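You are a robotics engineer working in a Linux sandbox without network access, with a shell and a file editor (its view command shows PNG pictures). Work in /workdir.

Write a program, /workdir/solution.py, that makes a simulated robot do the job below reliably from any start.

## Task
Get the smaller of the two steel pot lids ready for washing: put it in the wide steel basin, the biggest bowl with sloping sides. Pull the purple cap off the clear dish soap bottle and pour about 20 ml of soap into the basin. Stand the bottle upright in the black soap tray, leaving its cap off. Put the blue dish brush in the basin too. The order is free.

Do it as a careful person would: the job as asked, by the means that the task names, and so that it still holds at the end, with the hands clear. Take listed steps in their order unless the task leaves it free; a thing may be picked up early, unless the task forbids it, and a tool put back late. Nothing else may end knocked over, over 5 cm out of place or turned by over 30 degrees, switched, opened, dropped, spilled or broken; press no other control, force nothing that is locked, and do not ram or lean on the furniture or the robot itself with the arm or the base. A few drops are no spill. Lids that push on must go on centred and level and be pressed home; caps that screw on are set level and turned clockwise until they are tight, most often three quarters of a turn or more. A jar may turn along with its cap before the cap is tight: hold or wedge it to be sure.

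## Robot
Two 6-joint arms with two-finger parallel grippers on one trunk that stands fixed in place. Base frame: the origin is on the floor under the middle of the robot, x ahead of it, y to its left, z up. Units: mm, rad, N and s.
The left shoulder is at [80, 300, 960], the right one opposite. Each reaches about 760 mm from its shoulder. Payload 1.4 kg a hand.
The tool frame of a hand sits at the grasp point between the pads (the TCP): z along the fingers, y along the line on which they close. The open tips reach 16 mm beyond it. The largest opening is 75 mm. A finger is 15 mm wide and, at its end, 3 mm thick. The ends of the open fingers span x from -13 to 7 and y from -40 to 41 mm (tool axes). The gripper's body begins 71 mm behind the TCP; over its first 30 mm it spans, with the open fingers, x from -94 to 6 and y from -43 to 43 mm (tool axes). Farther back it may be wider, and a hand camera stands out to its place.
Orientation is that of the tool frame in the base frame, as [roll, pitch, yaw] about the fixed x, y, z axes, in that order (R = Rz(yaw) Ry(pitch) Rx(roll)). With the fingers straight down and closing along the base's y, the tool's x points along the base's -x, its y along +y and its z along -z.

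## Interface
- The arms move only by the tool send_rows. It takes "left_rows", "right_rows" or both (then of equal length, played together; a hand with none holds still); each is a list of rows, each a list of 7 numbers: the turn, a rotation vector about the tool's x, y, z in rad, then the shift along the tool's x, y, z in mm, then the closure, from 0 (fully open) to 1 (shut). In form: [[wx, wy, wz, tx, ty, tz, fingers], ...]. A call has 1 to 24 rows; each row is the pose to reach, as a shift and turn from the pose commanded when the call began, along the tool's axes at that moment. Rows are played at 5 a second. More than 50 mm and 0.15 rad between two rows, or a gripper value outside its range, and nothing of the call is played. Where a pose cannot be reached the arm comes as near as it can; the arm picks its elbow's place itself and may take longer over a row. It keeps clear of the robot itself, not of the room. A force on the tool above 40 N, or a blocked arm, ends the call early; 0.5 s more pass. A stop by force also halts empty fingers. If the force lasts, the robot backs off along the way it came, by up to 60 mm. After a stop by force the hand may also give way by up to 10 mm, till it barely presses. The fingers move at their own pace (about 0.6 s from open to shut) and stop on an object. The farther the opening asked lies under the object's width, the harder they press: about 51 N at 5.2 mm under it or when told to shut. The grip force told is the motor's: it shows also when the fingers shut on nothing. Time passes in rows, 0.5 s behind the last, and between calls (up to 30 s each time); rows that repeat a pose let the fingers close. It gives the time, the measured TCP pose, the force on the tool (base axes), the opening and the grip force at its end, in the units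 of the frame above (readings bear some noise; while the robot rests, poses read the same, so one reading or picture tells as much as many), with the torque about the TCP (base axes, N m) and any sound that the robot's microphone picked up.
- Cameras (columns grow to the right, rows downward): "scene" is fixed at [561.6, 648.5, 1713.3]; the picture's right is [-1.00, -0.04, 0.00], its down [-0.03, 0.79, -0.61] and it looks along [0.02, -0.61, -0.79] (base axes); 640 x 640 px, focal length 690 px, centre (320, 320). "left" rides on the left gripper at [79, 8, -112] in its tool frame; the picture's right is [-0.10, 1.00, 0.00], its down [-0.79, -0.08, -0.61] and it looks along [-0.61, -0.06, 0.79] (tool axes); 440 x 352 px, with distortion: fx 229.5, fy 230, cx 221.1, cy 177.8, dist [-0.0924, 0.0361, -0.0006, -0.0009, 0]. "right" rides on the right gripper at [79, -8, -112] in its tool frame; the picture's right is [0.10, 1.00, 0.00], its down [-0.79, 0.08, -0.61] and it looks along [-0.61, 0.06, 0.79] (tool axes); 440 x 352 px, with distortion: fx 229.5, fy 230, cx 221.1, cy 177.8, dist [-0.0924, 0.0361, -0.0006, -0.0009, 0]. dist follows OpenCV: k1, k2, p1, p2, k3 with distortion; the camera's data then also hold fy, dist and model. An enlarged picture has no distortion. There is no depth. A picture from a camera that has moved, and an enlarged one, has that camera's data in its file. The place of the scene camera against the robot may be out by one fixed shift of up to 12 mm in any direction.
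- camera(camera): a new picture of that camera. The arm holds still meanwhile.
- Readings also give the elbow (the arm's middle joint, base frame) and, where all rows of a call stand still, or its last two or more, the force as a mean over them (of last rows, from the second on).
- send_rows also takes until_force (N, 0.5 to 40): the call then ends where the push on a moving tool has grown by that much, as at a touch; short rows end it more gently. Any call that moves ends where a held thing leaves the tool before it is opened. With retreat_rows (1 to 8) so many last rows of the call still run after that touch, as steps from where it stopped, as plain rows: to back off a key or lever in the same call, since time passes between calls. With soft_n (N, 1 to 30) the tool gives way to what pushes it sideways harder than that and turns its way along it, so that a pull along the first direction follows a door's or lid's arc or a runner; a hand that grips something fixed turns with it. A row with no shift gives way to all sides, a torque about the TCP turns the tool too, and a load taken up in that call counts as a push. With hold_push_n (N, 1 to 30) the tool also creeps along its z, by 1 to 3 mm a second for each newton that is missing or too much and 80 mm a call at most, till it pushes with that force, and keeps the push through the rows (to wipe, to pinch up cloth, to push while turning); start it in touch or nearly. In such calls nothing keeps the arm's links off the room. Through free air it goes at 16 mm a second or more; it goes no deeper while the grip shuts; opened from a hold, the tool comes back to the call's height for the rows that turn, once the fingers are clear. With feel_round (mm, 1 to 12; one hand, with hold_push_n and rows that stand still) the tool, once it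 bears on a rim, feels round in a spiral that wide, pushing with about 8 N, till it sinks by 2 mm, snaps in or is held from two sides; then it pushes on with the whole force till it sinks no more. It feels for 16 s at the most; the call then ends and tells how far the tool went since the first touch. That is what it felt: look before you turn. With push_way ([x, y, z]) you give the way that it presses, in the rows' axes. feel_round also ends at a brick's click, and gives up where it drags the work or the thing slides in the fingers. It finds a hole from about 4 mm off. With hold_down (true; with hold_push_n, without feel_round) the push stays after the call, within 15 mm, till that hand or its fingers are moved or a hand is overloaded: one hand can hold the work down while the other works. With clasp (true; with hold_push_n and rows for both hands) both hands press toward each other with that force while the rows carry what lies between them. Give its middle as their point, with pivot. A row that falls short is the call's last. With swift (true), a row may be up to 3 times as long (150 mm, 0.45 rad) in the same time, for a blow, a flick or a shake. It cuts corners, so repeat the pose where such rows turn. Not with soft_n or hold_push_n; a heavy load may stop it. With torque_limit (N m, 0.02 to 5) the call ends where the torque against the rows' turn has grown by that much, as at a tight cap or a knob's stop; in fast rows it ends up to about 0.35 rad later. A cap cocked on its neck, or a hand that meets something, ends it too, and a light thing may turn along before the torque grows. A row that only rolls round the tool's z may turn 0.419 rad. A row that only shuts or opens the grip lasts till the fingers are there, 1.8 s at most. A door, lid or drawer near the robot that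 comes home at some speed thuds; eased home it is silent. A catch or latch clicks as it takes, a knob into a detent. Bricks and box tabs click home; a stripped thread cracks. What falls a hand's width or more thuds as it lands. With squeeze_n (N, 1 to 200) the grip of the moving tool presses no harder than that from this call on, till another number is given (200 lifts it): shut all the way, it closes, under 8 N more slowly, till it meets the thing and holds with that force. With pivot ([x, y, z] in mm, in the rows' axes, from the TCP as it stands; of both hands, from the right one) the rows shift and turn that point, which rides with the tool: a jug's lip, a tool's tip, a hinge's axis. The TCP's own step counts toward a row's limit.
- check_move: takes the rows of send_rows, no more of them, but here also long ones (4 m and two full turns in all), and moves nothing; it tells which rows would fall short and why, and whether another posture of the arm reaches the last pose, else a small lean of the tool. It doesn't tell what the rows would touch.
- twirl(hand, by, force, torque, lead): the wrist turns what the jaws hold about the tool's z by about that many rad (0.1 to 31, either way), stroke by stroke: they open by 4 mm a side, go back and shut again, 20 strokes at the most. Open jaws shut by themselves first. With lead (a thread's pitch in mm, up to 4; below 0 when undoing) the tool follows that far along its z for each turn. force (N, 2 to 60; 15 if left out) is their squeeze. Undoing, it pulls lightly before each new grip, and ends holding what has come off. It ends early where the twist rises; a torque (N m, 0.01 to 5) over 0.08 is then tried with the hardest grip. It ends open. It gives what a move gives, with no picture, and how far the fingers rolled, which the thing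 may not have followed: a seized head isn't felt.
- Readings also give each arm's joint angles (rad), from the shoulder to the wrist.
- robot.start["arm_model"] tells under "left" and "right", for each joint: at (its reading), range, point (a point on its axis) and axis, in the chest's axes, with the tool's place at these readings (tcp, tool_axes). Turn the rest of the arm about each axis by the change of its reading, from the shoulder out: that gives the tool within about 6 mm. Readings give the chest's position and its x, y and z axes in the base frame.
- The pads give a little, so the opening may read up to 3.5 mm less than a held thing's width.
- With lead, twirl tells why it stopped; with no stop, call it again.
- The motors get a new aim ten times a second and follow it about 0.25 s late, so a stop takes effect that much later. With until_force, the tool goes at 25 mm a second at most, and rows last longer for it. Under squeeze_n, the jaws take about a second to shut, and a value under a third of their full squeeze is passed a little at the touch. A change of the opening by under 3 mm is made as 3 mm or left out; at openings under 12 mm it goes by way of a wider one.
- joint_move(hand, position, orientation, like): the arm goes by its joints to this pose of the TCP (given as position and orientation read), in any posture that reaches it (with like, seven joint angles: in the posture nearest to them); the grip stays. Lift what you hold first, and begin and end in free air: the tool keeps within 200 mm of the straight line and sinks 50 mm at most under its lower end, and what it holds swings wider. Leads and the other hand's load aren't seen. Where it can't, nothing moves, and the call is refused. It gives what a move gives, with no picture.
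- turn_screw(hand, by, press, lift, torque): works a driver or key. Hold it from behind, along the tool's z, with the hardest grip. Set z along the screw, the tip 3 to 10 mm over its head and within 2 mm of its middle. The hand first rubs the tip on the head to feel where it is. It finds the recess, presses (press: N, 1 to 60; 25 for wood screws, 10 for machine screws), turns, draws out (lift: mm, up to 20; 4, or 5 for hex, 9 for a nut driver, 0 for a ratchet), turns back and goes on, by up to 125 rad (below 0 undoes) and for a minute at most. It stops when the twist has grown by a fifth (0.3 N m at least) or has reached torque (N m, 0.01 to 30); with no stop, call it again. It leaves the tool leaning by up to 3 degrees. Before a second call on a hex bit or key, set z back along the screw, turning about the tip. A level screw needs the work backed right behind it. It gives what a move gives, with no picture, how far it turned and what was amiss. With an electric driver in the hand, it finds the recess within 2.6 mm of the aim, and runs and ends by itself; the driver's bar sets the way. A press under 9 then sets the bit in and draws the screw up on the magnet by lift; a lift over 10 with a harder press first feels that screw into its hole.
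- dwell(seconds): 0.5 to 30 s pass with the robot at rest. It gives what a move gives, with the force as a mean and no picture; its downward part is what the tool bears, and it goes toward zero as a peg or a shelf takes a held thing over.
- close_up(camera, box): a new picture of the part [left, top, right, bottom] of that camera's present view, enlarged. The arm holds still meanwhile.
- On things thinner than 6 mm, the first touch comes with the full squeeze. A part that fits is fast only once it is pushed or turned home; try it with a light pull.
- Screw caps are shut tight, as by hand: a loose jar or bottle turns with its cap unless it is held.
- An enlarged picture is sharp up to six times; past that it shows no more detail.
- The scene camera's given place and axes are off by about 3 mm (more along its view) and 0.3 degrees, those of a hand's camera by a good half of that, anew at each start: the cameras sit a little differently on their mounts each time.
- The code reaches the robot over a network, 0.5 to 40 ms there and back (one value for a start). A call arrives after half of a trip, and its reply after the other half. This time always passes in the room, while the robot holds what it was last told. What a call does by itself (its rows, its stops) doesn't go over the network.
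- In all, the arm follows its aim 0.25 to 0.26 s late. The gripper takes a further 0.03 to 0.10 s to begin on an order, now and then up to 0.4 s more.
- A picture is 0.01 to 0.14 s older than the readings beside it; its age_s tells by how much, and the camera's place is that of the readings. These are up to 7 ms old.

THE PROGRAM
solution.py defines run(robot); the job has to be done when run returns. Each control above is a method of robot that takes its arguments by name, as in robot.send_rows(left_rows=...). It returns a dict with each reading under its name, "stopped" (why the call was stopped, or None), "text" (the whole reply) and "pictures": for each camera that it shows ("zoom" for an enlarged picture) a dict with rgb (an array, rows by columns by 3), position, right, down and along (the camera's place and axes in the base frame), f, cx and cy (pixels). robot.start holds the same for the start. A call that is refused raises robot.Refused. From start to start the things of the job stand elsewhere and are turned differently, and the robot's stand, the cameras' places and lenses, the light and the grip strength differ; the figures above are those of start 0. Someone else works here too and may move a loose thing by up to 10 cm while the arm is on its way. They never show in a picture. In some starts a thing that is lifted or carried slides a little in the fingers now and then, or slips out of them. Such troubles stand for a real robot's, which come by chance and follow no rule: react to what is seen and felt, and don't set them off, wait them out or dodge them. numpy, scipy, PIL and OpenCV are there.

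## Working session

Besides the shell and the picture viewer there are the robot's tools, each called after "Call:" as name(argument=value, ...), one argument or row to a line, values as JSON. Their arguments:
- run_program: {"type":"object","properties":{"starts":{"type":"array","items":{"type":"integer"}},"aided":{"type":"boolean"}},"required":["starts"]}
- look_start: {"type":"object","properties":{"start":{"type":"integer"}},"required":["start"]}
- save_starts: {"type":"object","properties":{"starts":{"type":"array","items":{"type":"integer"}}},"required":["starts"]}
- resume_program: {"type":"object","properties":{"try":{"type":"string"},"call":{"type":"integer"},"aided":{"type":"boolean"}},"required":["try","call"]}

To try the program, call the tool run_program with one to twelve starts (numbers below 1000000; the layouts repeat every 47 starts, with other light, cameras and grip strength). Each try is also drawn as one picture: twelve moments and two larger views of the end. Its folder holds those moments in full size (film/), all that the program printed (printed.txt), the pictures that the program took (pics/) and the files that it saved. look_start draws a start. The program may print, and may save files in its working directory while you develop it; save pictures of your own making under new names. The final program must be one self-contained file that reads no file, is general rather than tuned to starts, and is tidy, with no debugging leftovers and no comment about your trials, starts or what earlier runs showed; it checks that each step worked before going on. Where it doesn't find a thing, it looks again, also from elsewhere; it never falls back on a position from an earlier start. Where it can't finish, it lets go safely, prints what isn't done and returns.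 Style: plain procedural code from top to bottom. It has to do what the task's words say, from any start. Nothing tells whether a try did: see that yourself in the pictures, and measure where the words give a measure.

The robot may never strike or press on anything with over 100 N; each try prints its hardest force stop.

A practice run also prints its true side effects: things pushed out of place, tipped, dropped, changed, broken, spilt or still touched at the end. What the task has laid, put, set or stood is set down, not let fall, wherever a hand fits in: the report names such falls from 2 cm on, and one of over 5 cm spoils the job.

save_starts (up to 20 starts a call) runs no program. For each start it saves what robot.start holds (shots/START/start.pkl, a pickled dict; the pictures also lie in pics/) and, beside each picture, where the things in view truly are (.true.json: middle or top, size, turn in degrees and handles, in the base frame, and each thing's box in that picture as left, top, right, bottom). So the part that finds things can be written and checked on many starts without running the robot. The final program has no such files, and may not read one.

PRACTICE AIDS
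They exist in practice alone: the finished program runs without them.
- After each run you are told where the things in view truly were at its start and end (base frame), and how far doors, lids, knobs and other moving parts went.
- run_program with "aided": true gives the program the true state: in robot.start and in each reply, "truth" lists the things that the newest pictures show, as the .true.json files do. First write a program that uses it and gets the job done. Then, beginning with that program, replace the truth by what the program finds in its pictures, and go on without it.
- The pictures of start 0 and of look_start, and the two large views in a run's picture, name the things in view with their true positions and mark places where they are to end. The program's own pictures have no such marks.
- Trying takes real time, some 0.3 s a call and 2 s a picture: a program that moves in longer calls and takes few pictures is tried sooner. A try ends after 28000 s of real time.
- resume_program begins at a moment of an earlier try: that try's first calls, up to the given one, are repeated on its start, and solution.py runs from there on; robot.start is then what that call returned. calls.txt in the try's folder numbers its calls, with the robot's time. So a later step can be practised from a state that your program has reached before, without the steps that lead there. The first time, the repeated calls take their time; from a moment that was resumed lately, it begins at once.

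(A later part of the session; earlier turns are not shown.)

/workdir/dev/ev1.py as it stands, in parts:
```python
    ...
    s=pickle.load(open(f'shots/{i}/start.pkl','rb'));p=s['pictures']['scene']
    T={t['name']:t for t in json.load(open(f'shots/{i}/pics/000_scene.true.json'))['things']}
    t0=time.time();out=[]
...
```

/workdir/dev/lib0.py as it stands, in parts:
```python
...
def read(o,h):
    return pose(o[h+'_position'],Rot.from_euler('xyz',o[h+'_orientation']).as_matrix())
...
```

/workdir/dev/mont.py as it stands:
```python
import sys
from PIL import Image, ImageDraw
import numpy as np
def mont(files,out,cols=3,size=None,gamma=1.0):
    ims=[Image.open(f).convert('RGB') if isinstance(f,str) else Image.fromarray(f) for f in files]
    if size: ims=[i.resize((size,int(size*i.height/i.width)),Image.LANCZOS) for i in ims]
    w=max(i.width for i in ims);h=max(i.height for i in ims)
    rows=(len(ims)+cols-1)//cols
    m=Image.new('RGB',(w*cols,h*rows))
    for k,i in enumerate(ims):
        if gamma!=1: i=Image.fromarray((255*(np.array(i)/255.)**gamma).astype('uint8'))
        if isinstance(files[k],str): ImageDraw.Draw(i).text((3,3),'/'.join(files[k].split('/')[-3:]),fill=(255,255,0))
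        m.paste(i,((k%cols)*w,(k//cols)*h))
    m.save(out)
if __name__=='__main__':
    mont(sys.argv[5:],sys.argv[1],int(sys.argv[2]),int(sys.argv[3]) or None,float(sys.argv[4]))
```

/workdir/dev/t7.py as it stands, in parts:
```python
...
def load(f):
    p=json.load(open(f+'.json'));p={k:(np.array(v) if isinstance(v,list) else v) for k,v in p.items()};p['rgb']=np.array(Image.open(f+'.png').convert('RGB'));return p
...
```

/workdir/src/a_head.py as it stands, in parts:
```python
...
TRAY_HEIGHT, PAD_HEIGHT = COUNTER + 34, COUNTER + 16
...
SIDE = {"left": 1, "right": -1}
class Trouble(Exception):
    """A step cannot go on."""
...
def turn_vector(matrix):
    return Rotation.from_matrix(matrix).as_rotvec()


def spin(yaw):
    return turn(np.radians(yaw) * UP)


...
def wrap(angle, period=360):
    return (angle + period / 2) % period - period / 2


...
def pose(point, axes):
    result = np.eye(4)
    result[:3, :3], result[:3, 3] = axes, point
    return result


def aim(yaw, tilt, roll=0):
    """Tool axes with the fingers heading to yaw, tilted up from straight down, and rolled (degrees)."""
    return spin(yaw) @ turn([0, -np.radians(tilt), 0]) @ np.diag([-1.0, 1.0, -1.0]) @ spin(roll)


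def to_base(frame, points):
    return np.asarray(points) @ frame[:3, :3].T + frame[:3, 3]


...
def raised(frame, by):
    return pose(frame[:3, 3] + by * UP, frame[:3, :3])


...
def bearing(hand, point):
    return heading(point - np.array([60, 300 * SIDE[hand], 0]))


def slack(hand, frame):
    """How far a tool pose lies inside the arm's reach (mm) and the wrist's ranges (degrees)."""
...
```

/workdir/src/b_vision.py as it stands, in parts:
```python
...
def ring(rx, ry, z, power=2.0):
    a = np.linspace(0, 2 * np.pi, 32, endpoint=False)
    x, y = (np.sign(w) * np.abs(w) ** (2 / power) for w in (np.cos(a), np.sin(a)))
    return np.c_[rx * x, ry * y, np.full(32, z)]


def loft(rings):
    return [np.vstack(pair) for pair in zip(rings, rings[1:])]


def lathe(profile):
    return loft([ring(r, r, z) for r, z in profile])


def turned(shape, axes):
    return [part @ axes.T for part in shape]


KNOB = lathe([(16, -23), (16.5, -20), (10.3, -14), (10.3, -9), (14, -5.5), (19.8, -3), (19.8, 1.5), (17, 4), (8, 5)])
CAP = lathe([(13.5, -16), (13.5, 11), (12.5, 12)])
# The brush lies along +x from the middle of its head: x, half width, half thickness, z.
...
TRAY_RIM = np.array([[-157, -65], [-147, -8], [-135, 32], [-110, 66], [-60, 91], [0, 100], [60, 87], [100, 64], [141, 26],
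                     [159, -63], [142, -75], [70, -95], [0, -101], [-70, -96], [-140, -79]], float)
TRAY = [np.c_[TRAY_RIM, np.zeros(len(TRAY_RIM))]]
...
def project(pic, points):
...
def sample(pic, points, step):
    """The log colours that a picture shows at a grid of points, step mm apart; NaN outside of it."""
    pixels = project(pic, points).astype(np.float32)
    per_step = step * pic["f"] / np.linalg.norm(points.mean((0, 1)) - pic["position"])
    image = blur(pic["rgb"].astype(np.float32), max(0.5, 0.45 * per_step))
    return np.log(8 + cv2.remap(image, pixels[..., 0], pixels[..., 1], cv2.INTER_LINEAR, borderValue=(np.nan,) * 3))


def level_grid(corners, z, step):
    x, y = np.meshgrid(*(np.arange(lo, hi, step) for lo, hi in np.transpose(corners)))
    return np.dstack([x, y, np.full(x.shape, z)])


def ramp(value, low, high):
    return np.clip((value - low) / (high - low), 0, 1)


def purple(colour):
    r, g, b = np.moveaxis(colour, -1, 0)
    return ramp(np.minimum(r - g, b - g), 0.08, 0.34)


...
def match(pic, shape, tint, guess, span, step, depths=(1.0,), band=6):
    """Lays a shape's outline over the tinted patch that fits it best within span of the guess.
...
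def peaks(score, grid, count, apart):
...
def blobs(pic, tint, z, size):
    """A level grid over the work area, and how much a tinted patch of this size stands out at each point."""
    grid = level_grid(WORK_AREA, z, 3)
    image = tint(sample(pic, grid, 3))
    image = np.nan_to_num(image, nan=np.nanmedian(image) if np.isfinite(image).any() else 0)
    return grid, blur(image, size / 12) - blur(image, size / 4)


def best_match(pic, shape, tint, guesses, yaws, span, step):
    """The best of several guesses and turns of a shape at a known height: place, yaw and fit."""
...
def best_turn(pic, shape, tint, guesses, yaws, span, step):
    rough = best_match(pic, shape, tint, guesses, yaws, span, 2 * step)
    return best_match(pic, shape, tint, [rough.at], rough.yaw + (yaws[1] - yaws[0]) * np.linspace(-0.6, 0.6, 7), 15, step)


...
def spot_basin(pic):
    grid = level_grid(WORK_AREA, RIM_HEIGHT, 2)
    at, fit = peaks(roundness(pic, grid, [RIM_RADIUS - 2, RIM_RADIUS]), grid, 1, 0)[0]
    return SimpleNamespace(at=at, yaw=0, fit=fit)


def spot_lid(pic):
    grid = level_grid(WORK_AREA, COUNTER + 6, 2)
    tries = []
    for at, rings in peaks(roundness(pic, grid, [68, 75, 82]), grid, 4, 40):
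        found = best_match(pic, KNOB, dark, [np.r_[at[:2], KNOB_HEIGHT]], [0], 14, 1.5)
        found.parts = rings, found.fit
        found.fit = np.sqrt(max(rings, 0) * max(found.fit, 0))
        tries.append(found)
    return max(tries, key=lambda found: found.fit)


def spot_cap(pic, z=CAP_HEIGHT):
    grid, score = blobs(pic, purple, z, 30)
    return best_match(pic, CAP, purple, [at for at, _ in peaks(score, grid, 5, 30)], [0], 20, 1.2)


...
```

```bash
cd /workdir
cat > src/c_motion.py <<'E'


# ---------------------------------------------------------------- the arms

def tool(bot, hand):
    return pose(bot.now[hand + "_position"], Rotation.from_euler("xyz", bot.now[hand + "_orientation"]).as_matrix())


def opening(bot, hand):
    return bot.now[hand + "_gripper_width"]


def play(bot, hand, steps, **options):
    """Plays turns and shifts given in the tool's axes."""
    bot.now = bot.robot.send_rows(**{hand + "_rows": [[*map(float, step), bot.closure[hand]] for step in steps]}, **options)
    if bot.now["stopped"]:
        raise Trouble(f"the {hand} arm stopped: {bot.now['stopped']}")


def move(bot, hand, goal, pace=35):
    """Goes to a pose along a straight line, by at most pace mm a row."""
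    for _ in range(6):
        way = np.linalg.inv(tool(bot, hand)) @ goal
        whole = np.r_[turn_vector(way[:3, :3]), way[:3, 3]]
        count = int(max(np.linalg.norm(whole[:3]) * 300, np.linalg.norm(whole[3:])) / pace) + 1
        play(bot, hand, [whole * k / count for k in range(1, min(count, 24) + 1)])
        if count <= 24:
            return


def miss(bot, hand, goal):
    """How far the tool is from a pose, in mm; a degree counts as 2 mm."""
    way = np.linalg.inv(tool(bot, hand)) @ goal
    return max(np.linalg.norm(way[:3, 3]), 2 * np.degrees(np.linalg.norm(turn_vector(way[:3, :3]))))


def reach(bot, hand, goal, within=4, pace=35):
    """Goes to a pose and makes up for what the soft joints fall short."""
    for _ in range(4):
        move(bot, hand, goal, pace)
        if miss(bot, hand, goal) < within:
            return


def shift(bot, hand, by, pace=35):
    move(bot, hand, pose(tool(bot, hand)[:3, 3] + by, tool(bot, hand)[:3, :3]), pace)


def open_to(bot, hand, width):
    bot.closure[hand] = float(1 - width / 75)
    play(bot, hand, np.zeros((4, 6)), squeeze_n=200)


def shut(bot, hand, force):
    bot.closure[hand] = 1.0
    play(bot, hand, np.zeros((7, 6)), squeeze_n=force)
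    return opening(bot, hand)


def picture(bot, camera):
    return bot.robot.camera(camera=camera)["pictures"][camera]


def close_up(bot, camera, point, radius):
    """An enlarged picture of what lies within radius of a point."""
    pic = dict(bot.robot.start["pictures"][camera])
    if camera != "scene":
        moved = tool(bot, camera) @ np.linalg.inv(bot.first[camera])
        pic.update({way: moved[:3, :3] @ pic[way] for way in ("right", "down", "along")}, position=to_base(moved, pic["position"]))
    size = np.array(pic["rgb"].shape[1::-1])
    half = size / 2 * np.clip(2 * radius * pic["f"] / max((point - pic["position"]) @ pic["along"], 1) / size.min(), 1 / 6, 1)
    middle = np.clip(project(pic, point), half, size - half)
    return bot.robot.close_up(camera=camera, box=[round(edge) for edge in (*(middle - half), *(middle + half))])["pictures"]["zoom"]


def park(bot, hand):
    """Draws a hand back from the counter, to where it hides nothing."""
    here = tool(bot, hand)
    if here[2, 3] < 980:
        move(bot, hand, raised(here, 985 - here[2, 3]))
    move(bot, hand, pose([370, 300 * SIDE[hand], 1030], aim(0, 45)))
E
cat > dev/debug.py <<'E'


# ---- development only: records every call
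import pickle, traceback, time as _time
np.set_printoptions(precision=1, suppress=True, linewidth=200)
LOG = []
class Spy:
    def __init__(s, robot):
        s.r = robot; s.start = robot.start; s.Refused = robot.Refused; s.n = 0; s.now = robot.start
        LOG.append(dict(robot.start, _call='start', _n=0))
    def __getattr__(s, name):
        def call(**kw):
            o = getattr(s.r, name)(**kw); s.n += 1
            if 'left_position' in o: s.now = o
            e = {k: v for k, v in s.now.items() if k not in ('pictures', 'text', 'truth')}
            e.update(o); e.update(_call=name, _kw=kw, _n=s.n, _from=[f.name for f in traceback.extract_stack()[:-1]][-5:])
            LOG.append(e)
            if o.get('stopped'): print('  [%d] STOP %s' % (s.n, o['stopped']))
            return o
        return call
def dbg(*a): print('[%d]' % (len(LOG) - 1), *[round(x, 2) if isinstance(x, float) else x for x in a])
def truth(name):
    for e in LOG[::-1]:
        for t in e.get('truth', []):
            if t['name'] == name: return t
_run = run
def run(robot):
    try: _run(Spy(robot))
    except Exception: print(traceback.format_exc()[-900:])
    finally: pickle.dump(LOG, open('log.pkl', 'wb'))
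E
cat > dev/x1.py <<'E'


def run(robot):
    bot = SimpleNamespace(robot=robot, now=robot.start, closure={"left": 0.0, "right": 0.0})
    bot.first = {hand: tool(bot, hand) for hand in SIDE}
    for hand in SIDE: park(bot, hand)
    pic = picture(bot, "scene")
    cap = spot_cap(pic); basin = spot_basin(pic)
    h = "right"
    # tray from the hand
    reach(bot, h, pose([450, -280, 1060], aim(0, 35)), 10); picture(bot, h)
    T = pose(cap.at + [-150, -10, 15], aim(5, 45)); dbg('slack', slack(h, T))
    reach(bot, h, T, 10); picture(bot, h)
    z = close_up(bot, h, cap.at - [0, 0, 75], 110)
    z = close_up(bot, h, cap.at - [0, 0, 135], 55)
    at, fit = match(z := close_up(bot, h, cap.at, 60), CAP, purple, cap.at, 45, 0.6, np.linspace(0.85, 1.15, 7))
    dbg(cap.at, at, fit, truth('bottle cap')['centre'])
    yaw = wrap(truth('dish soap bottle')['yaw'], 90)
    for back in (90, 60, 40):
        T = pose(at + spin(yaw) @ [-back, 0, -59], aim(yaw, 68)); reach(bot, h, T)
        at, fit = match(close_up(bot, h, at, 35), CAP, purple, at, 20, 0.5, np.linspace(0.88, 1.12, 7))
        dbg(back, at, fit, slack(h, T))
    picture(bot, h)
    # the basin from the left hand
    h = "left"; b = bearing(h, basin.at)
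    for roll in (110, -110):
        T = pose(basin.at + spin(b) @ [-130, 0, 170], aim(b, 60, roll)); dbg('slack', slack(h, T))
        move(bot, h, pose(T[:3, 3], aim(b, 60, 0))); reach(bot, h, T, 10); picture(bot, h)
E
cat > dev/mk.sh <<'E'
#!/bin/sh
# usage: dev/mk.sh [extra files]  -> solution.py (development build with the recorder)
cd /workdir; cat src/a_head.py src/b_vision.py src/c_motion.py "$@" dev/debug.py > solution.py; python3 -m py_compile solution.py
E
chmod +x dev/mk.sh; dev/mk.sh dev/x1.py; python3 -c "
import pickle
s=pickle.load(open('shots/0/start.pkl','rb'));print(s.keys());print({k:(v if k!='rgb' else v.shape) for k,v in s['pictures']['right'].items()})"
```

```text
dict_keys(['stopped', 'text', 'time_s', 'left_position', 'left_orientation', 'left_wrist_force', 'left_torque', 'left_gripper_width', 'left_gripper_force', 'left_joint angles', 'left_elbow', 'right_position', 'right_orientation', 'right_wrist_force', 'right_torque', 'right_gripper_width', 'right_gripper_force', 'right_joint angles', 'right_elbow', 'chest position', 'chest axes', 'pictures', 'arm_model'])
{'position': array([ 318.2, -307.6,  997.5]), 'right': array([-0.1074,  0.9942, -0.0041]), 'down': array([0.7839, 0.0872, 0.6147]), 'along': array([ 0.6115,  0.0628, -0.7887]), 'f': 229.5, 'cx': 221.1, 'cy': 177.8, 'fy': 230.0, 'dist': array([-0.0924,  0.0361, -0.0006, -0.0009,  0.    ]), 'model': 'radial', 'age_s': 0.038, 'rgb': (352, 440, 3)}
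```

Call:
run_program(
  starts=[11,22,10,15,30,43],
  aided=true,
)

```text
start 11: the program ran to its end; ended at 31 s after 27 calls; force stops 0; side effects: none; picture: runs/012_start11/film.png
truly, at the start (base frame, mm): small steel lid middle [682.0, 379.0, 887.0], turned -32.0 degrees; steel basin middle [673.0, 83.0, 905.0], turned 86.0 degrees; dish soap bottle middle [705.0, -111.0, 942.0], turned 89.0 degrees; black soap tray top [670.0, -320.0, 863.0], turned 180.0 degrees; dish brush middle [670.0, -180.0, 880.0], turned -180.0 degrees; soap tray middle [675.0, -319.0, 877.0], turned 180.0 degrees; scouring pad middle [696.0, -329.0, 870.0]; bottle cap middle [705.0, -111.0, 1015.0], turned 89.0 degrees; kitchen scale middle [700.0, 680.0, 869.0], turned -90.0 degrees
truly, at the end (base frame, mm): small steel lid middle [682.0, 379.0, 887.0], turned -32.0 degrees; steel basin middle [673.0, 83.0, 905.0], turned 86.0 degrees; dish soap bottle middle [705.0, -111.0, 942.0], turned 89.0 degrees; black soap tray top [670.0, -320.0, 863.0], turned 180.0 degrees; dish brush middle [670.0, -180.0, 880.0], turned -180.0 degrees; bottle cap middle [705.0, -111.0, 1015.0], turned 89.0 degrees; teaspoon middle [895.0, -75.0, 867.0], turned 174.0 degrees; teaspoon middle [900.0, -120.0, 867.0], turned -170.0 degrees; soap tray middle [675.0, -319.0, 877.0], turned 180.0 degrees; scouring pad middle [696.0, -329.0, 870.0]; small steel bowl middle [890.0, -225.0, 880.0], turned -180.0 degrees; small steel bowl middle [930.0, -350.0, 880.0], turned -180.0 degrees; steel tumbler middle [860.0, -450.0, 911.0], turned 180.0 degrees; second drawer middle [829.0, -195.0, 579.0], slid to 0.0 (shut 0.0, open 515.0)
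truly, parts that move: top drawer slides from 0 (shut) to 515 (open) mm: -0 at the start, -0 to -0 on the way, -0 at the end; second drawer slides from 0 (shut) to 515 (open) mm: 0 at the start, 0 to 0 on the way, 0 at the end
[7] slack 46.22
[12] [ 707.9 -110.2 1015. ] [ 721.8 -115.  1008. ] 0.71 [705.0, -111.0, 1015.0]
[15] 90 [ 716.6 -111.1 1016.9] 0.58 65.36
[18] 60 [ 716.1 -113.  1016.2] 0.58 66.07
[20] 40 [ 714.5 -112.6 1016.2] 0.58 67.06
[21] slack 11.16
[24] slack 11.16

start 22: the program ran to its end; ended at 32 s after 30 calls; force stops 0; side effects: basin is still touched; picture: runs/012_start22/film.png
truly, at the start (base frame, mm): small steel lid middle [618.0, 408.0, 887.0], turned 14.0 degrees; steel basin middle [640.0, 110.0, 905.0], turned -180.0 degrees; dish soap bottle middle [657.0, -55.0, 942.0], turned -9.0 degrees; black soap tray top [620.0, -270.0, 863.0], turned 180.0 degrees; dish brush middle [620.0, -130.0, 880.0], turned -180.0 degrees; soap tray middle [625.0, -269.0, 877.0], turned 180.0 degrees; scouring pad middle [646.0, -279.0, 870.0]; kitchen scale middle [650.0, 730.0, 869.0], turned -90.0 degrees; bottle cap middle [657.0, -55.0, 1015.0], turned -9.0 degrees; steel tumbler middle [810.0, -400.0, 911.0], turned 180.0 degrees; top drawer middle [779.0, -145.0, 724.0], slid to -0.0 (shut 0.0, open 515.0)
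truly, at the end (base frame, mm): small steel lid middle [618.0, 408.0, 887.0], turned 14.0 degrees; steel basin middle [640.0, 109.0, 905.0], turned -179.0 degrees; dish soap bottle middle [657.0, -55.0, 942.0], turned -9.0 degrees; dish brush middle [620.0, -130.0, 880.0], turned -180.0 degrees; bottle cap middle [657.0, -55.0, 1015.0], turned -9.0 degrees; teaspoon middle [845.0, -25.0, 867.0], turned 174.0 degrees; teaspoon middle [850.0, -70.0, 867.0], turned -170.0 degrees; soap tray middle [625.0, -269.0, 877.0], turned 180.0 degrees; scouring pad middle [646.0, -279.0, 870.0]; small steel bowl middle [840.0, -175.0, 880.0], turned -180.0 degrees; small steel bowl middle [880.0, -300.0, 880.0], turned -180.0 degrees; steel tumbler middle [810.0, -400.0, 911.0], turned 180.0 degrees
truly, parts that move: top drawer slides from 0 (shut) to 515 (open) mm: -0 at the start, -0 to -0 on the way, -0 at the end; second drawer slides from 0 (shut) to 515 (open) mm: 0 at the start, 0 to 0 on the way, 0 at the end
[7] slack 46.46
[12] [ 670.6  -70.4 1015. ] [ 671.2  -51.1 1024.9] 0.68 [657.0, -55.0, 1015.0]
[15] 90 [ 653.5  -52.9 1030.4] 0.59 46.7
[20] 60 [ 654.3  -51.1 1027.9] 0.61 47.96
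[23] 40 [ 654.4  -54.2 1028.4] 0.59 49.25
[24] slack 11.43
[27] slack 11.43

start 10: the program ran to its end; ended at 30 s after 27 calls; force stops 0; side effects: none; picture: runs/012_start10/film.png
truly, at the start (base frame, mm): small steel lid middle [645.0, 393.0, 887.0], turned -89.0 degrees; steel basin middle [690.0, 60.0, 905.0], turned -180.0 degrees; dish soap bottle middle [607.0, -110.0, 942.0], turned -160.0 degrees; black soap tray top [670.0, -320.0, 863.0], turned 180.0 degrees; dish brush middle [670.0, -180.0, 880.0], turned -180.0 degrees; soap tray middle [675.0, -319.0, 877.0], turned 180.0 degrees; scouring pad middle [696.0, -329.0, 870.0]; bottle cap middle [607.0, -110.0, 1015.0], turned -160.0 degrees; kitchen scale middle [700.0, 680.0, 869.0], turned -90.0 degrees
truly, at the end (base frame, mm): small steel lid middle [645.0, 393.0, 887.0], turned -89.0 degrees; steel basin middle [690.0, 60.0, 905.0], turned -180.0 degrees; dish soap bottle middle [607.0, -110.0, 942.0], turned -160.0 degrees; black soap tray top [670.0, -320.0, 863.0], turned 180.0 degrees; dish brush middle [670.0, -180.0, 880.0], turned -180.0 degrees; bottle cap middle [607.0, -110.0, 1015.0], turned -160.0 degrees; soap tray middle [675.0, -319.0, 877.0], turned 180.0 degrees; scouring pad middle [696.0, -329.0, 870.0]; teaspoon middle [895.0, -75.0, 867.0], turned 174.0 degrees; teaspoon middle [900.0, -120.0, 867.0], turned -170.0 degrees; small steel bowl middle [890.0, -225.0, 880.0], turned -180.0 degrees; small steel bowl middle [930.0, -350.0, 880.0], turned -180.0 degrees; steel tumbler middle [860.0, -450.0, 911.0], turned 180.0 degrees
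truly, parts that move: top drawer slides from 0 (shut) to 515 (open) mm: -0 at the start, -0 to -0 on the way, -0 at the end
[7] slack 52.27
[12] [ 602.5 -123.  1015. ] [ 618.6  -92.8 1018.7] 0.66 [607.0, -110.0, 1015.0]
[14] 90 [ 614.2  -95.9 1030.6] 0.56 66.11
[17] 60 [ 618.7  -96.8 1031.9] 0.56 70.3
[19] 40 [ 613.7  -99.5 1028.3] 0.57 72.38
[20] slack 11.03
[24] slack 11.03

start 15: the program ran to its end; ended at 30 s after 27 calls; force stops 0; side effects: none; picture: runs/012_start15/film.png
truly, at the start (base frame, mm): small steel lid middle [760.0, 315.0, 887.0], turned -63.0 degrees; steel basin middle [690.0, 60.0, 905.0], turned -180.0 degrees; dish soap bottle middle [648.0, -110.0, 942.0], turned 19.0 degrees; black soap tray top [670.0, -320.0, 863.0], turned 180.0 degrees; dish brush middle [670.0, -180.0, 880.0], turned -180.0 degrees; soap tray middle [675.0, -319.0, 877.0], turned 180.0 degrees; scouring pad middle [696.0, -329.0, 870.0]; bottle cap middle [648.0, -110.0, 1015.0], turned 19.0 degrees; kitchen scale tare button middle [614.0, 625.0, 879.0], slid to -0.0 (shut 0.0, open 2.0)
truly, at the end (base frame, mm): small steel lid middle [760.0, 315.0, 887.0], turned -63.0 degrees; steel basin middle [690.0, 60.0, 905.0], turned -180.0 degrees; dish soap bottle middle [648.0, -110.0, 942.0], turned 19.0 degrees; black soap tray top [670.0, -320.0, 863.0], turned 180.0 degrees; dish brush middle [670.0, -180.0, 880.0], turned -180.0 degrees; bottle cap middle [648.0, -110.0, 1015.0], turned 19.0 degrees; soap tray middle [675.0, -319.0, 877.0], turned 180.0 degrees; scouring pad middle [696.0, -329.0, 870.0]; teaspoon middle [895.0, -75.0, 867.0], turned 174.0 degrees; teaspoon middle [900.0, -120.0, 867.0], turned -170.0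 degrees; small steel bowl middle [890.0, -225.0, 880.0], turned -180.0 degrees; small steel bowl middle [930.0, -350.0, 880.0], turned -180.0 degrees; steel tumbler middle [860.0, -450.0, 911.0], turned 180.0 degrees; second drawer middle [829.0, -195.0, 579.0], slid to 0.0 (shut 0.0, open 515.0)
truly, parts that move: kitchen scale tare button slides from 0 (shut) to 2 (open) mm: -0 at the start, -0 to -0 on the way, -0 at the end; top drawer slides from 0 (shut) to 515 (open) mm: -0 at the start, -0 to -0 on the way, -0 at the end; second drawer slides from 0 (shut) to 515 (open) mm: 0 at the start, 0 to 0 on the way, 0 at the end
[7] slack 50.46
[12] [ 644.6 -103.8 1015. ] [ 668.6 -110.3 1012.2] 0.68 [648.0, -110.0, 1015.0]
[15] 90 [ 659.5 -107.5 1019.3] 0.63 67.65
[18] 60 [ 658.2 -104.9 1018.8] 0.64 71.14
[20] 40 [ 657.8 -104.9 1018.6] 0.63 73.1
[21] slack 11.04
[24] slack 11.04

start 30: the program ran to its end; ended at 31 s after 26 calls; force stops 0; side effects: none; picture: runs/012_start30/film.png
truly, at the start (base frame, mm): small steel lid middle [727.0, 367.0, 887.0], turned -34.0 degrees; steel basin middle [690.0, 110.0, 905.0], turned -180.0 degrees; dish soap bottle middle [623.0, -60.0, 942.0], turned -18.0 degrees; black soap tray top [670.0, -270.0, 863.0], turned 180.0 degrees; dish brush middle [670.0, -130.0, 880.0], turned -180.0 degrees; soap tray middle [675.0, -269.0, 877.0], turned 180.0 degrees; scouring pad middle [696.0, -279.0, 870.0]; bottle cap middle [623.0, -60.0, 1015.0], turned -18.0 degrees; kitchen scale tare button middle [614.0, 675.0, 879.0], slid to -0.0 (shut 0.0, open 2.0)
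truly, at the end (base frame, mm): small steel lid middle [727.0, 367.0, 887.0], turned -34.0 degrees; steel basin middle [690.0, 110.0, 905.0], turned -180.0 degrees; dish soap bottle middle [623.0, -60.0, 942.0], turned -18.0 degrees; black soap tray top [670.0, -270.0, 863.0], turned 180.0 degrees; dish brush middle [670.0, -130.0, 880.0], turned -180.0 degrees; bottle cap middle [623.0, -60.0, 1015.0], turned -18.0 degrees; soap tray middle [675.0, -269.0, 877.0], turned 180.0 degrees; scouring pad middle [696.0, -279.0, 870.0]; teaspoon middle [895.0, -25.0, 867.0], turned 174.0 degrees; teaspoon middle [900.0, -70.0, 867.0], turned -170.0 degrees; small steel bowl middle [890.0, -175.0, 880.0], turned -180.0 degrees; small steel bowl middle [930.0, -300.0, 880.0], turned -180.0 degrees; steel tumbler middle [860.0, -400.0, 911.0], turned 180.0 degrees
truly, parts that move: kitchen scale tare button slides from 0 (shut) to 2 (open) mm: -0 at the start, -0 to -0 on the way, -0 at the end; top drawer slides from 0 (shut) to 515 (open) mm: -0 at the start, -0 to -0 on the way, -0 at the end
[7] slack 47.27
[12] [ 620.8  -49.8 1015. ] [ 638.   -60.1 1018.1] 0.71 [623.0, -60.0, 1015.0]
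[14] 90 [ 627.8  -60.  1026.1] 0.64 35.64
[17] 60 [ 628.9  -62.7 1024.6] 0.64 37.42
[19] 40 [ 628.5  -60.9 1024.8] 0.59 39.26
[20] slack 11.16
[23] slack 11.16

start 43: the program ran to its end; ended at 31 s after 26 calls; force stops 0; side effects: none; picture: runs/012_start43/film.png
truly, at the start (base frame, mm): small steel lid middle [780.0, 374.0, 887.0], turned 159.0 degrees; steel basin middle [690.0, 110.0, 905.0], turned -180.0 degrees; dish soap bottle middle [720.0, -70.0, 942.0], turned -178.0 degrees; black soap tray top [670.0, -270.0, 863.0], turned 180.0 degrees; dish brush middle [670.0, -130.0, 880.0], turned -180.0 degrees; soap tray middle [675.0, -269.0, 877.0], turned 180.0 degrees; scouring pad middle [696.0, -279.0, 870.0]; bottle cap middle [720.0, -70.0, 1015.0], turned -178.0 degrees
truly, at the end (base frame, mm): small steel lid middle [780.0, 374.0, 887.0], turned 159.0 degrees; steel basin middle [690.0, 110.0, 905.0], turned -180.0 degrees; dish soap bottle middle [720.0, -70.0, 942.0], turned -178.0 degrees; dish brush middle [670.0, -130.0, 880.0], turned -180.0 degrees; bottle cap middle [720.0, -70.0, 1015.0], turned -178.0 degrees; teaspoon middle [900.0, -70.0, 867.0], turned -170.0 degrees; teaspoon middle [895.0, -25.0, 867.0], turned 174.0 degrees; soap tray middle [675.0, -269.0, 877.0], turned 180.0 degrees; scouring pad middle [696.0, -279.0, 870.0]; small steel bowl middle [890.0, -175.0, 880.0], turned -180.0 degrees; small steel bowl middle [930.0, -300.0, 880.0], turned -180.0 degrees; steel tumbler middle [860.0, -400.0, 911.0], turned 180.0 degrees; steel plate middle [1105.0, -145.0, 872.0], turned -180.0 degrees
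truly, parts that move: top drawer slides from 0 (shut) to 515 (open) mm: -0 at the start, -0 to -0 on the way, -0 at the end; second drawer slides from 0 (shut) to 515 (open) mm: 0 at the start, 0 to 0 on the way, 0 at the end
[7] slack 28.43
[12] [ 721.1  -71.3 1015. ] [ 754.   -62.4 1018.3] 0.66 [720.0, -70.0, 1015.0]
[14] 90 [ 733.1  -69.6 1030.7] 0.4 64.1
[17] 60 [ 733.9  -69.8 1031.3] 0.56 55.18
[19] 40 [ 739.8  -69.5 1036. ] 0.48 36.99
[20] slack 11.14
[23] slack 11.14
```

```bash
cd /workdir; cat > dev/pics.py <<'E'
import pickle,sys,glob
sys.path.insert(0,'dev')
from mont import mont
def load(run): return pickle.load(open(f'runs/{run}/log.pkl','rb'))
def pics(L):
    out=[]
    for e in L[1:]:
        for k,p in e.get('pictures',{}).items():
            p=dict(p);p['e']=e;p['cam']=e['_kw'].get('camera');p['zoom']=k=='zoom';out.append(p)
    return out
E
python3 - <<'E'
import sys;sys.path.insert(0,'dev')
from pics import *
ims=[]
for s in (11,22,10,43):
    P=pics(load(f'012_start{s}'))
    ims+=[P[i]['rgb'] for i in (1,4,8,10,11)]
mont(ims,'view/a.png',5,330,0.75)
E
```

```text
(no output)
```

View /workdir/view/a.png

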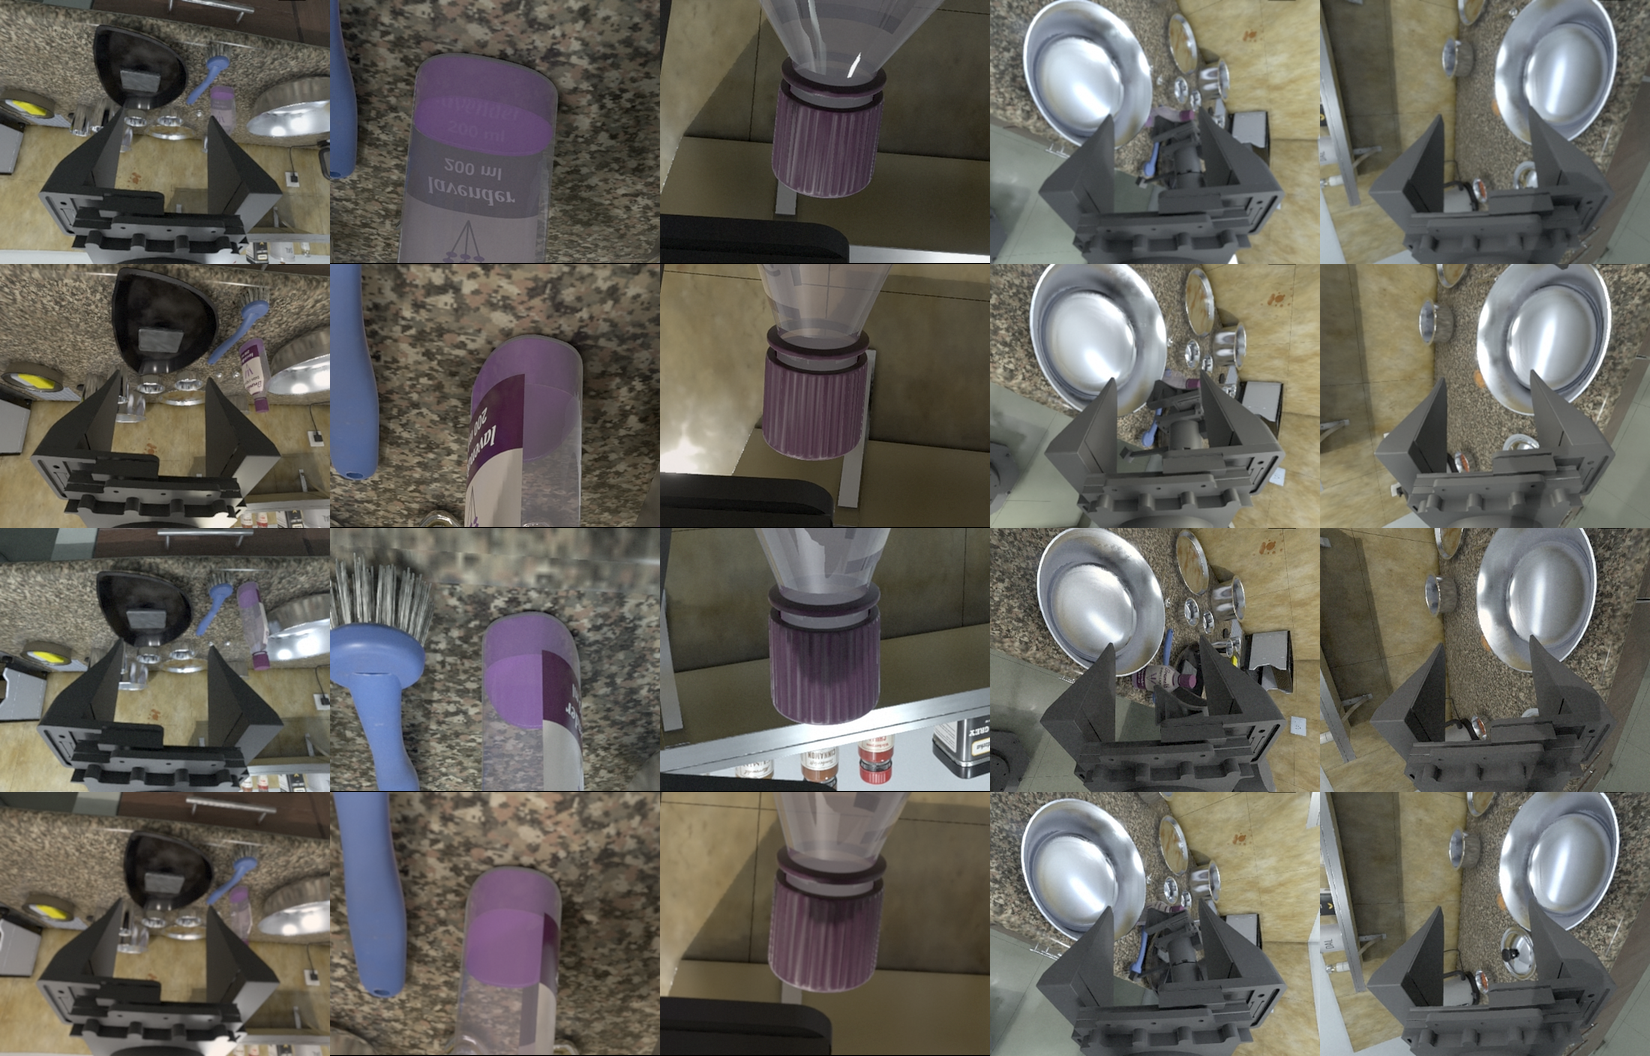

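```bash
cd /workdir; python3 - <<'E'
import sys;sys.path.insert(0,'dev')
from pics import *
import numpy as np
exec(open('src/a_head.py').read()+open('src/b_vision.py').read())
np.set_printoptions(precision=2,suppress=True,linewidth=200)
def ch(px):
    l=np.log(8.+px.reshape(-1,3));return np.array([np.median(l[:,0]-l[:,1]),np.median(l[:,2]-l[:,1]),np.median(l.mean(1))])
A=[]
for i in range(50):
    s=pickle.load(open(f'shots/{i}/start.pkl','rb'))['pictures']
    g=level_grid([[750,200],[1000,600]],860,5);c=sample(s['scene'],g,5).reshape(-1,3);c=c[np.isfinite(c[:,0])]
    A.append(np.r_[ch(s['right']['rgb'][270:340,140:300]),ch(s['left']['rgb'][270:340,140:300]),ch(np.exp(c)-8)])
A=np.array(A);print(A.mean(0));print(A.std(0));print(A.min(0));print(A.max(0))
for s in (11,22,10,15,30,43):
    L=load(f'012_start{s}');P=pics(L)
    print(s,'grip0',ch(L[0]['pictures']['right']['rgb'][270:340,140:300]),'grip',ch(P[9]['rgb'][270:340,140:300]),'cap40',ch(P[8]['rgb'][170:220,190:250]),'cap far',ch(P[5]['rgb'][160:190,205:235]) ,'gran',ch(P[4]['rgb'][10:60,300:430]),'liq',ch(P[4]['rgb'][130:150,215:245]))
P=[pics(load(f'012_start{s}'))[i]['rgb'] for s,i in((15,8),(30,8),(22,5),(43,5))]
mont(P,'view/a.png',4,440,1)
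E
```

```text
[-0.01  0.    4.   -0.01  0.01  3.95  0.05 -0.14  4.27]
[0.04 0.03 0.1  0.04 0.03 0.1  0.03 0.03 0.09]
[-0.09 -0.07  3.78 -0.11 -0.08  3.73 -0.04 -0.23  4.08]
[ 0.07  0.08  4.19  0.1   0.07  4.34  0.13 -0.05  4.56]
11 grip0 [-0.03  0.01  4.03] grip [-0.03  0.    3.18] cap40 [0.25 0.21 4.01] cap far [0.48 0.41 3.77] gran [ 0.04 -0.16  4.15] liq [0.27 0.43 4.34]
22 grip0 [ 0.02 -0.06  3.82] grip [ 0.01 -0.06  3.03] cap40 [0.31 0.17 3.99] cap far [ 0.16 -0.51  4.35] gran [ 0.08 -0.2   4.28] liq [0.31 0.33 4.31]
10 grip0 [-0.05  0.03  4.05] grip [-0.07  0.02  3.22] cap40 [0.22 0.25 3.81] cap far [ 0.05 -0.29  4.74] gran [ 0.01 -0.11  4.33] liq [0.24 0.44 4.61]
15 grip0 [-0.02 -0.01  4.02] grip [-0.04 -0.02  3.18] cap40 [0.26 0.18 3.97] cap far [0.47 0.38 3.6 ] gran [ 0.04 -0.15  4.1 ] liq [0.15 0.2  4.15]
30 grip0 [-0.03  0.03  4.07] grip [-0.04  0.    3.41] cap40 [0.21 0.19 4.09] cap far [0.38 0.36 3.81] gran [ 0.03 -0.1   4.38] liq [0.23 0.36 4.38]
43 grip0 [ 0.04 -0.04  4.05] grip [ 0.05 -0.05  3.32] cap40 [0.33 0.15 4.01] cap far [0.57 0.35 4.05] gran [ 0.11 -0.19  4.43] liq [0.34 0.34 4.55]
```

View /workdir/view/a.png

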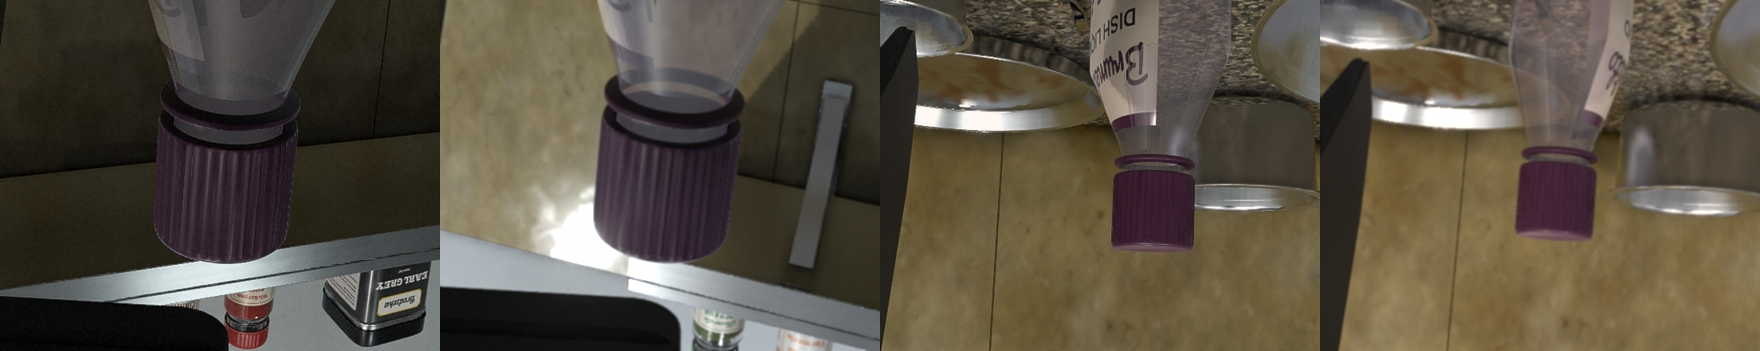

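```bash
cd /workdir; python3 - <<'E'
import re
s=open('src/b_vision.py').read()
s=s.replace("CAP = lathe([(13.5, -16), (13.5, 11), (12.5, 12)])","CAP = lathe([(13.5, -12), (13.5, 11), (12.5, 12)])\nCOLLAR = lathe([(12.8, -17), (12.8, -15)])")
s=s.replace("return ramp(np.minimum(r - g, b - g), 0.08, 0.34)","return ramp(np.minimum((r + b) / 2, np.minimum(r, b) + 0.08) - g, 0.02, 0.3)")
s=s.replace("best_match(pic, CAP, purple,","best_match(pic, CAP + COLLAR, purple,")
s=s.replace("        found.parts = rings, found.fit\n","")
open('src/b_vision.py','w').write(s)
E
cat > dev/t8.py <<'E'
import sys;sys.path.insert(0,'dev')
from pics import *
import numpy as np,time
exec(open('src/a_head.py').read()+open('src/b_vision.py').read())
np.set_printoptions(precision=1,suppress=True,linewidth=200)
for s in (11,22,10,15,30,43):
    L=load(f'012_start{s}');P=pics(L)
    T={t['name']:t for t in L[0]['truth']};c=np.array(T['bottle cap']['centre']);out=''
    for i in (5,6,7,8):
        at,fit=match(P[i],CAP+COLLAR,purple,c+[5,0,10],30,0.4,np.linspace(.88,1.12,7),band=5)
        if i==5: a0=at
        out+=f'{at-c} {fit:.2f} | '
    print(s,out)
    res=[]
    for pw in (2,2.5,3):
      sc=[]
      for yaw in range(-90,90,5):
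        sh=turned(loft([ring(29,19,0,pw),ring(31.5,21,3,pw),ring(31.5,21,20,pw)]),spin(yaw))
        sc.append(match(P[4],sh,purple,np.r_[a0[:2],a0[2]-155],25,1,np.linspace(.92,1.08,5),band=4)[1])
      res.append((-90+5*int(np.argmax(sc)),round(max(sc),2)))
    print('    yaw',wrap(T['dish soap bottle']['yaw'],180),res)
E
python3 dev/t8.py
```

```text
11 [ 8.4 -4.7 -4.4] 0.79 | [ 9.2 -0.1  0.4] 0.68 | [ 9.  -2.1  0.1] 0.67 | [ 8.3 -1.6  0.6] 0.68 | 
    yaw 89.0 [(85, 0.9), (85, 0.91), (85, 0.94)]
22 [ 7.7  2.8 11.9] 0.79 | [-4.8  2.4 15. ] 0.69 | [-4.4  4.2 12.8] 0.69 | [-4.   1.1 13.1] 0.68 | 
    yaw -9.0 [(-5, 0.57), (-5, 0.57), (0, 0.54)]
10 [ 4.6 15.8  6. ] 0.70 | [ 3.1 12.7 13.3] 0.61 | [ 4.3 10.5 12.9] 0.59 | [ 3.7  9.3 11.8] 0.63 | 
    yaw 20.0 [(15, 0.75), (15, 0.79), (20, 0.79)]
15 [10.4 -1.   0. ] 0.76 | [10.   1.9  3.4] 0.69 | [8.6 4.4 3.1] 0.71 | [8.3 4.5 2.8] 0.71 | 
    yaw 19.0 [(20, 0.65), (15, 0.67), (15, 0.66)]
30 [ 8.4 -0.5  4.7] 0.80 | [ 3.8  0.3 10.6] 0.75 | [ 4.3 -2.2  9.1] 0.75 | [ 3.6 -0.5  8.9] 0.69 | 
    yaw -18.0 [(-20, 0.66), (-20, 0.65), (-15, 0.65)]
43 [13.8  5.3  5.9] 0.78 | [ 6.7  0.1 13.6] 0.52 | [ 6.6 -0.5 12.8] 0.68 | [ 7.2 -0.5 13.1] 0.63 | 
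    yaw 2.0 [(5, 0.75), (5, 0.81), (5, 0.81)]
```

```bash
cd /workdir; cat > dev/t9.py <<'E'
import sys,pickle,json;sys.path.insert(0,'dev')
from mont import mont
exec(open('src/a_head.py').read()+open('src/b_vision.py').read())
ims=[]
for i in eval(sys.argv[1]):
    s=pickle.load(open(f'shots/{i}/start.pkl','rb'));p=s['pictures']['scene']
    T={t['name']:t for t in json.load(open(f'shots/{i}/pics/000_scene.true.json'))['things']}
    c=np.array(T['soap tray']['centre'][:2])
    g=level_grid([c-[230,160],c+[230,160]],894,1.5);im=np.nan_to_num(np.exp(sample(p,g,1.5))-8)
    im=(255*(im/255)**0.6).astype('uint8').copy()
    for x,y in (TRAY_RIM+[230,160])/1.5: cv2.circle(im,(int(x),int(y)),1,(255,0,0),-1)
    cv2.putText(im,str(i),(3,15),0,.5,(255,255,0));ims.append(im)
mont(ims,'view/a.png',5)
E
python3 dev/t9.py '[0,1,2,3,4,11,14,15,19,24,25,26,29,30,33,34,36,37,42,46]'
```

```text
(no output)
```

View /workdir/view/a.png

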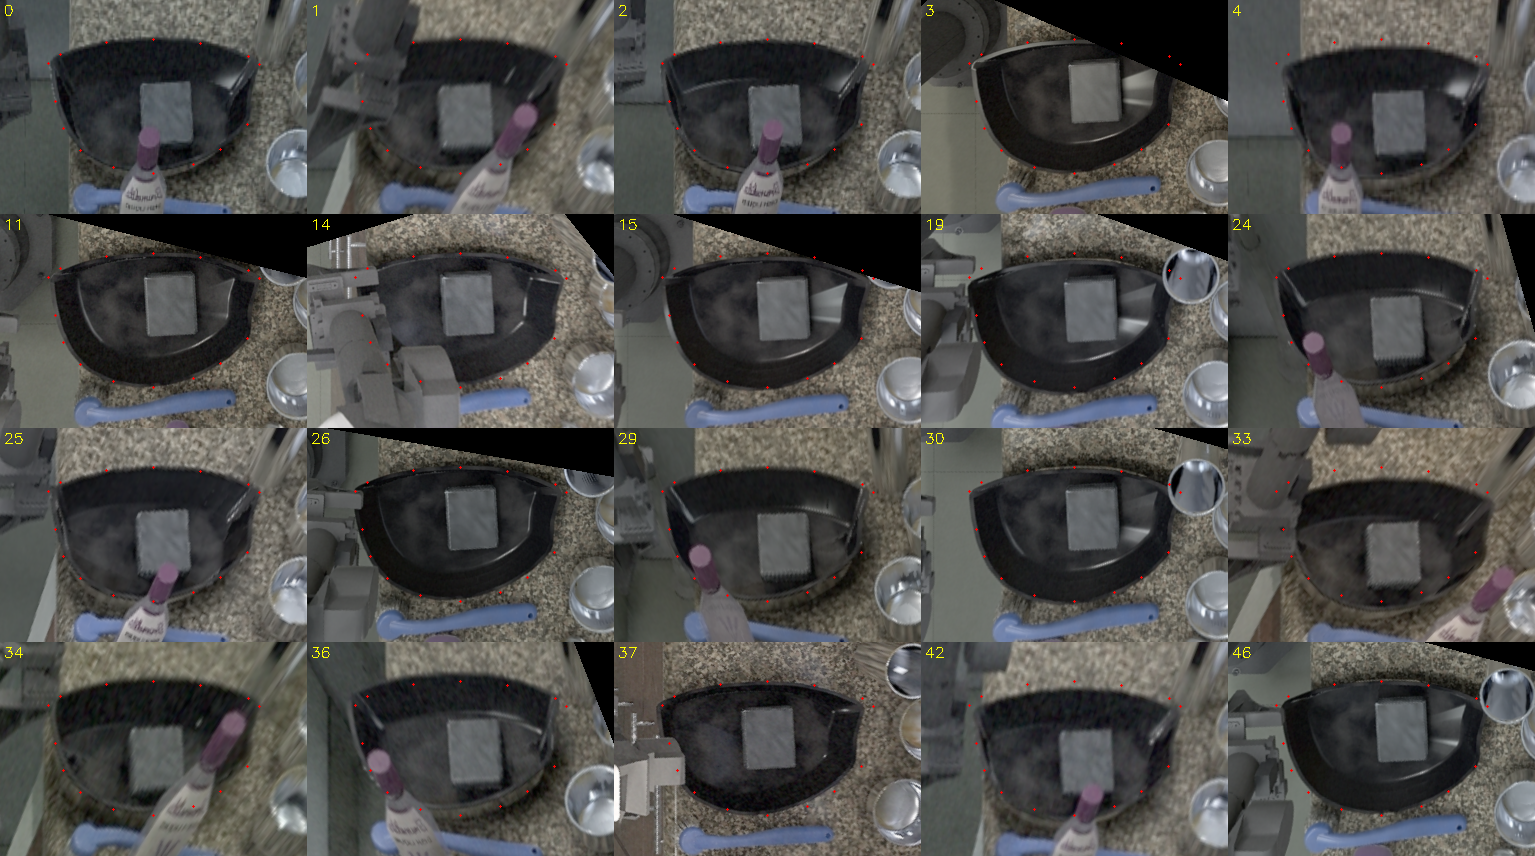

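```bash
cd /workdir; cat > dev/t10.py <<'E'
import sys,pickle,json,time
exec(open('src/a_head.py').read()+open('src/b_vision.py').read())
def d1(c): return 1-ramp(c.mean(-1),3.2,4.0)
def d2(c):
    m=c.mean(-1);top=np.nanpercentile(m,75);return 1-ramp(m,top-1.0,top-0.3)
def d3(c):
    m=c.mean(-1);top=np.nanpercentile(m,75);a=1-ramp(m,top-1.0,top-0.3)
    return np.where(np.isfinite(a),cv2.morphologyEx(np.nan_to_num(a),cv2.MORPH_CLOSE,cv2.getStructuringElement(cv2.MORPH_ELLIPSE,(17,17))),np.nan)
for name,t in (('dark',dark),('d1',d1),('d2',d2),('d3',d3)):
  out=[];t0=time.time()
  for i in range(50):
    s=pickle.load(open(f'shots/{i}/start.pkl','rb'));p=s['pictures']['scene']
    T={t['name']:t for t in json.load(open(f'shots/{i}/pics/000_scene.true.json'))['things']}
    c=np.array(T['soap tray']['centre'][:2])
    grid, score = blobs(p, d1, TRAY_HEIGHT, 200)
    f=best_turn(p, TRAY, t, [at for at, _ in peaks(score, grid, 1, 150)], np.arange(-180, 180, 15), 120, 2.5)
    out.append([*(f.at[:2]-c),f.yaw,f.fit])
  out=np.array(out);bad=(np.hypot(*out[:,:2].T)>28)|(abs(out[:,2])>10)
  print(name,'bad',np.nonzero(bad)[0],'fit good',out[~bad,3].min().round(2),np.median(out[~bad,3]).round(2),'std',out[~bad].std(0).round(1),out[~bad].mean(0).round(1),round(time.time()-t0))
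E
python3 dev/t10.py
```

```text
dark bad [ 1  8 10 19 21 22 24 29 30 34 35 36 43 47 48] fit good 0.42 0.61 std [7.1 6.3 1.4 0. ] [ 0.  -0.8 -0.7  0.6] 33
d1 bad [ 1  8 10 19 21 22 24 29 30 34 35 36 39 47 48] fit good 0.46 0.61 std [7.3 6.4 1.4 0.1] [ 0.2 -0.5 -0.7  0.6] 33
d2 bad [ 1  8 10 19 21 22 24 29 30 33 34 35 36 39 41 47 48] fit good 0.45 0.63 std [6.8 5.9 1.4 0.1] [-0.4 -0.8 -0.5  0.6] 34
d3 bad [ 3  6  8 10 19 21 22 24 29 30 33 36 47] fit good 0.29 0.56 std [7.3 6.8 3.2 0.1] [-2.  -0.8 -0.1  0.5] 35
```

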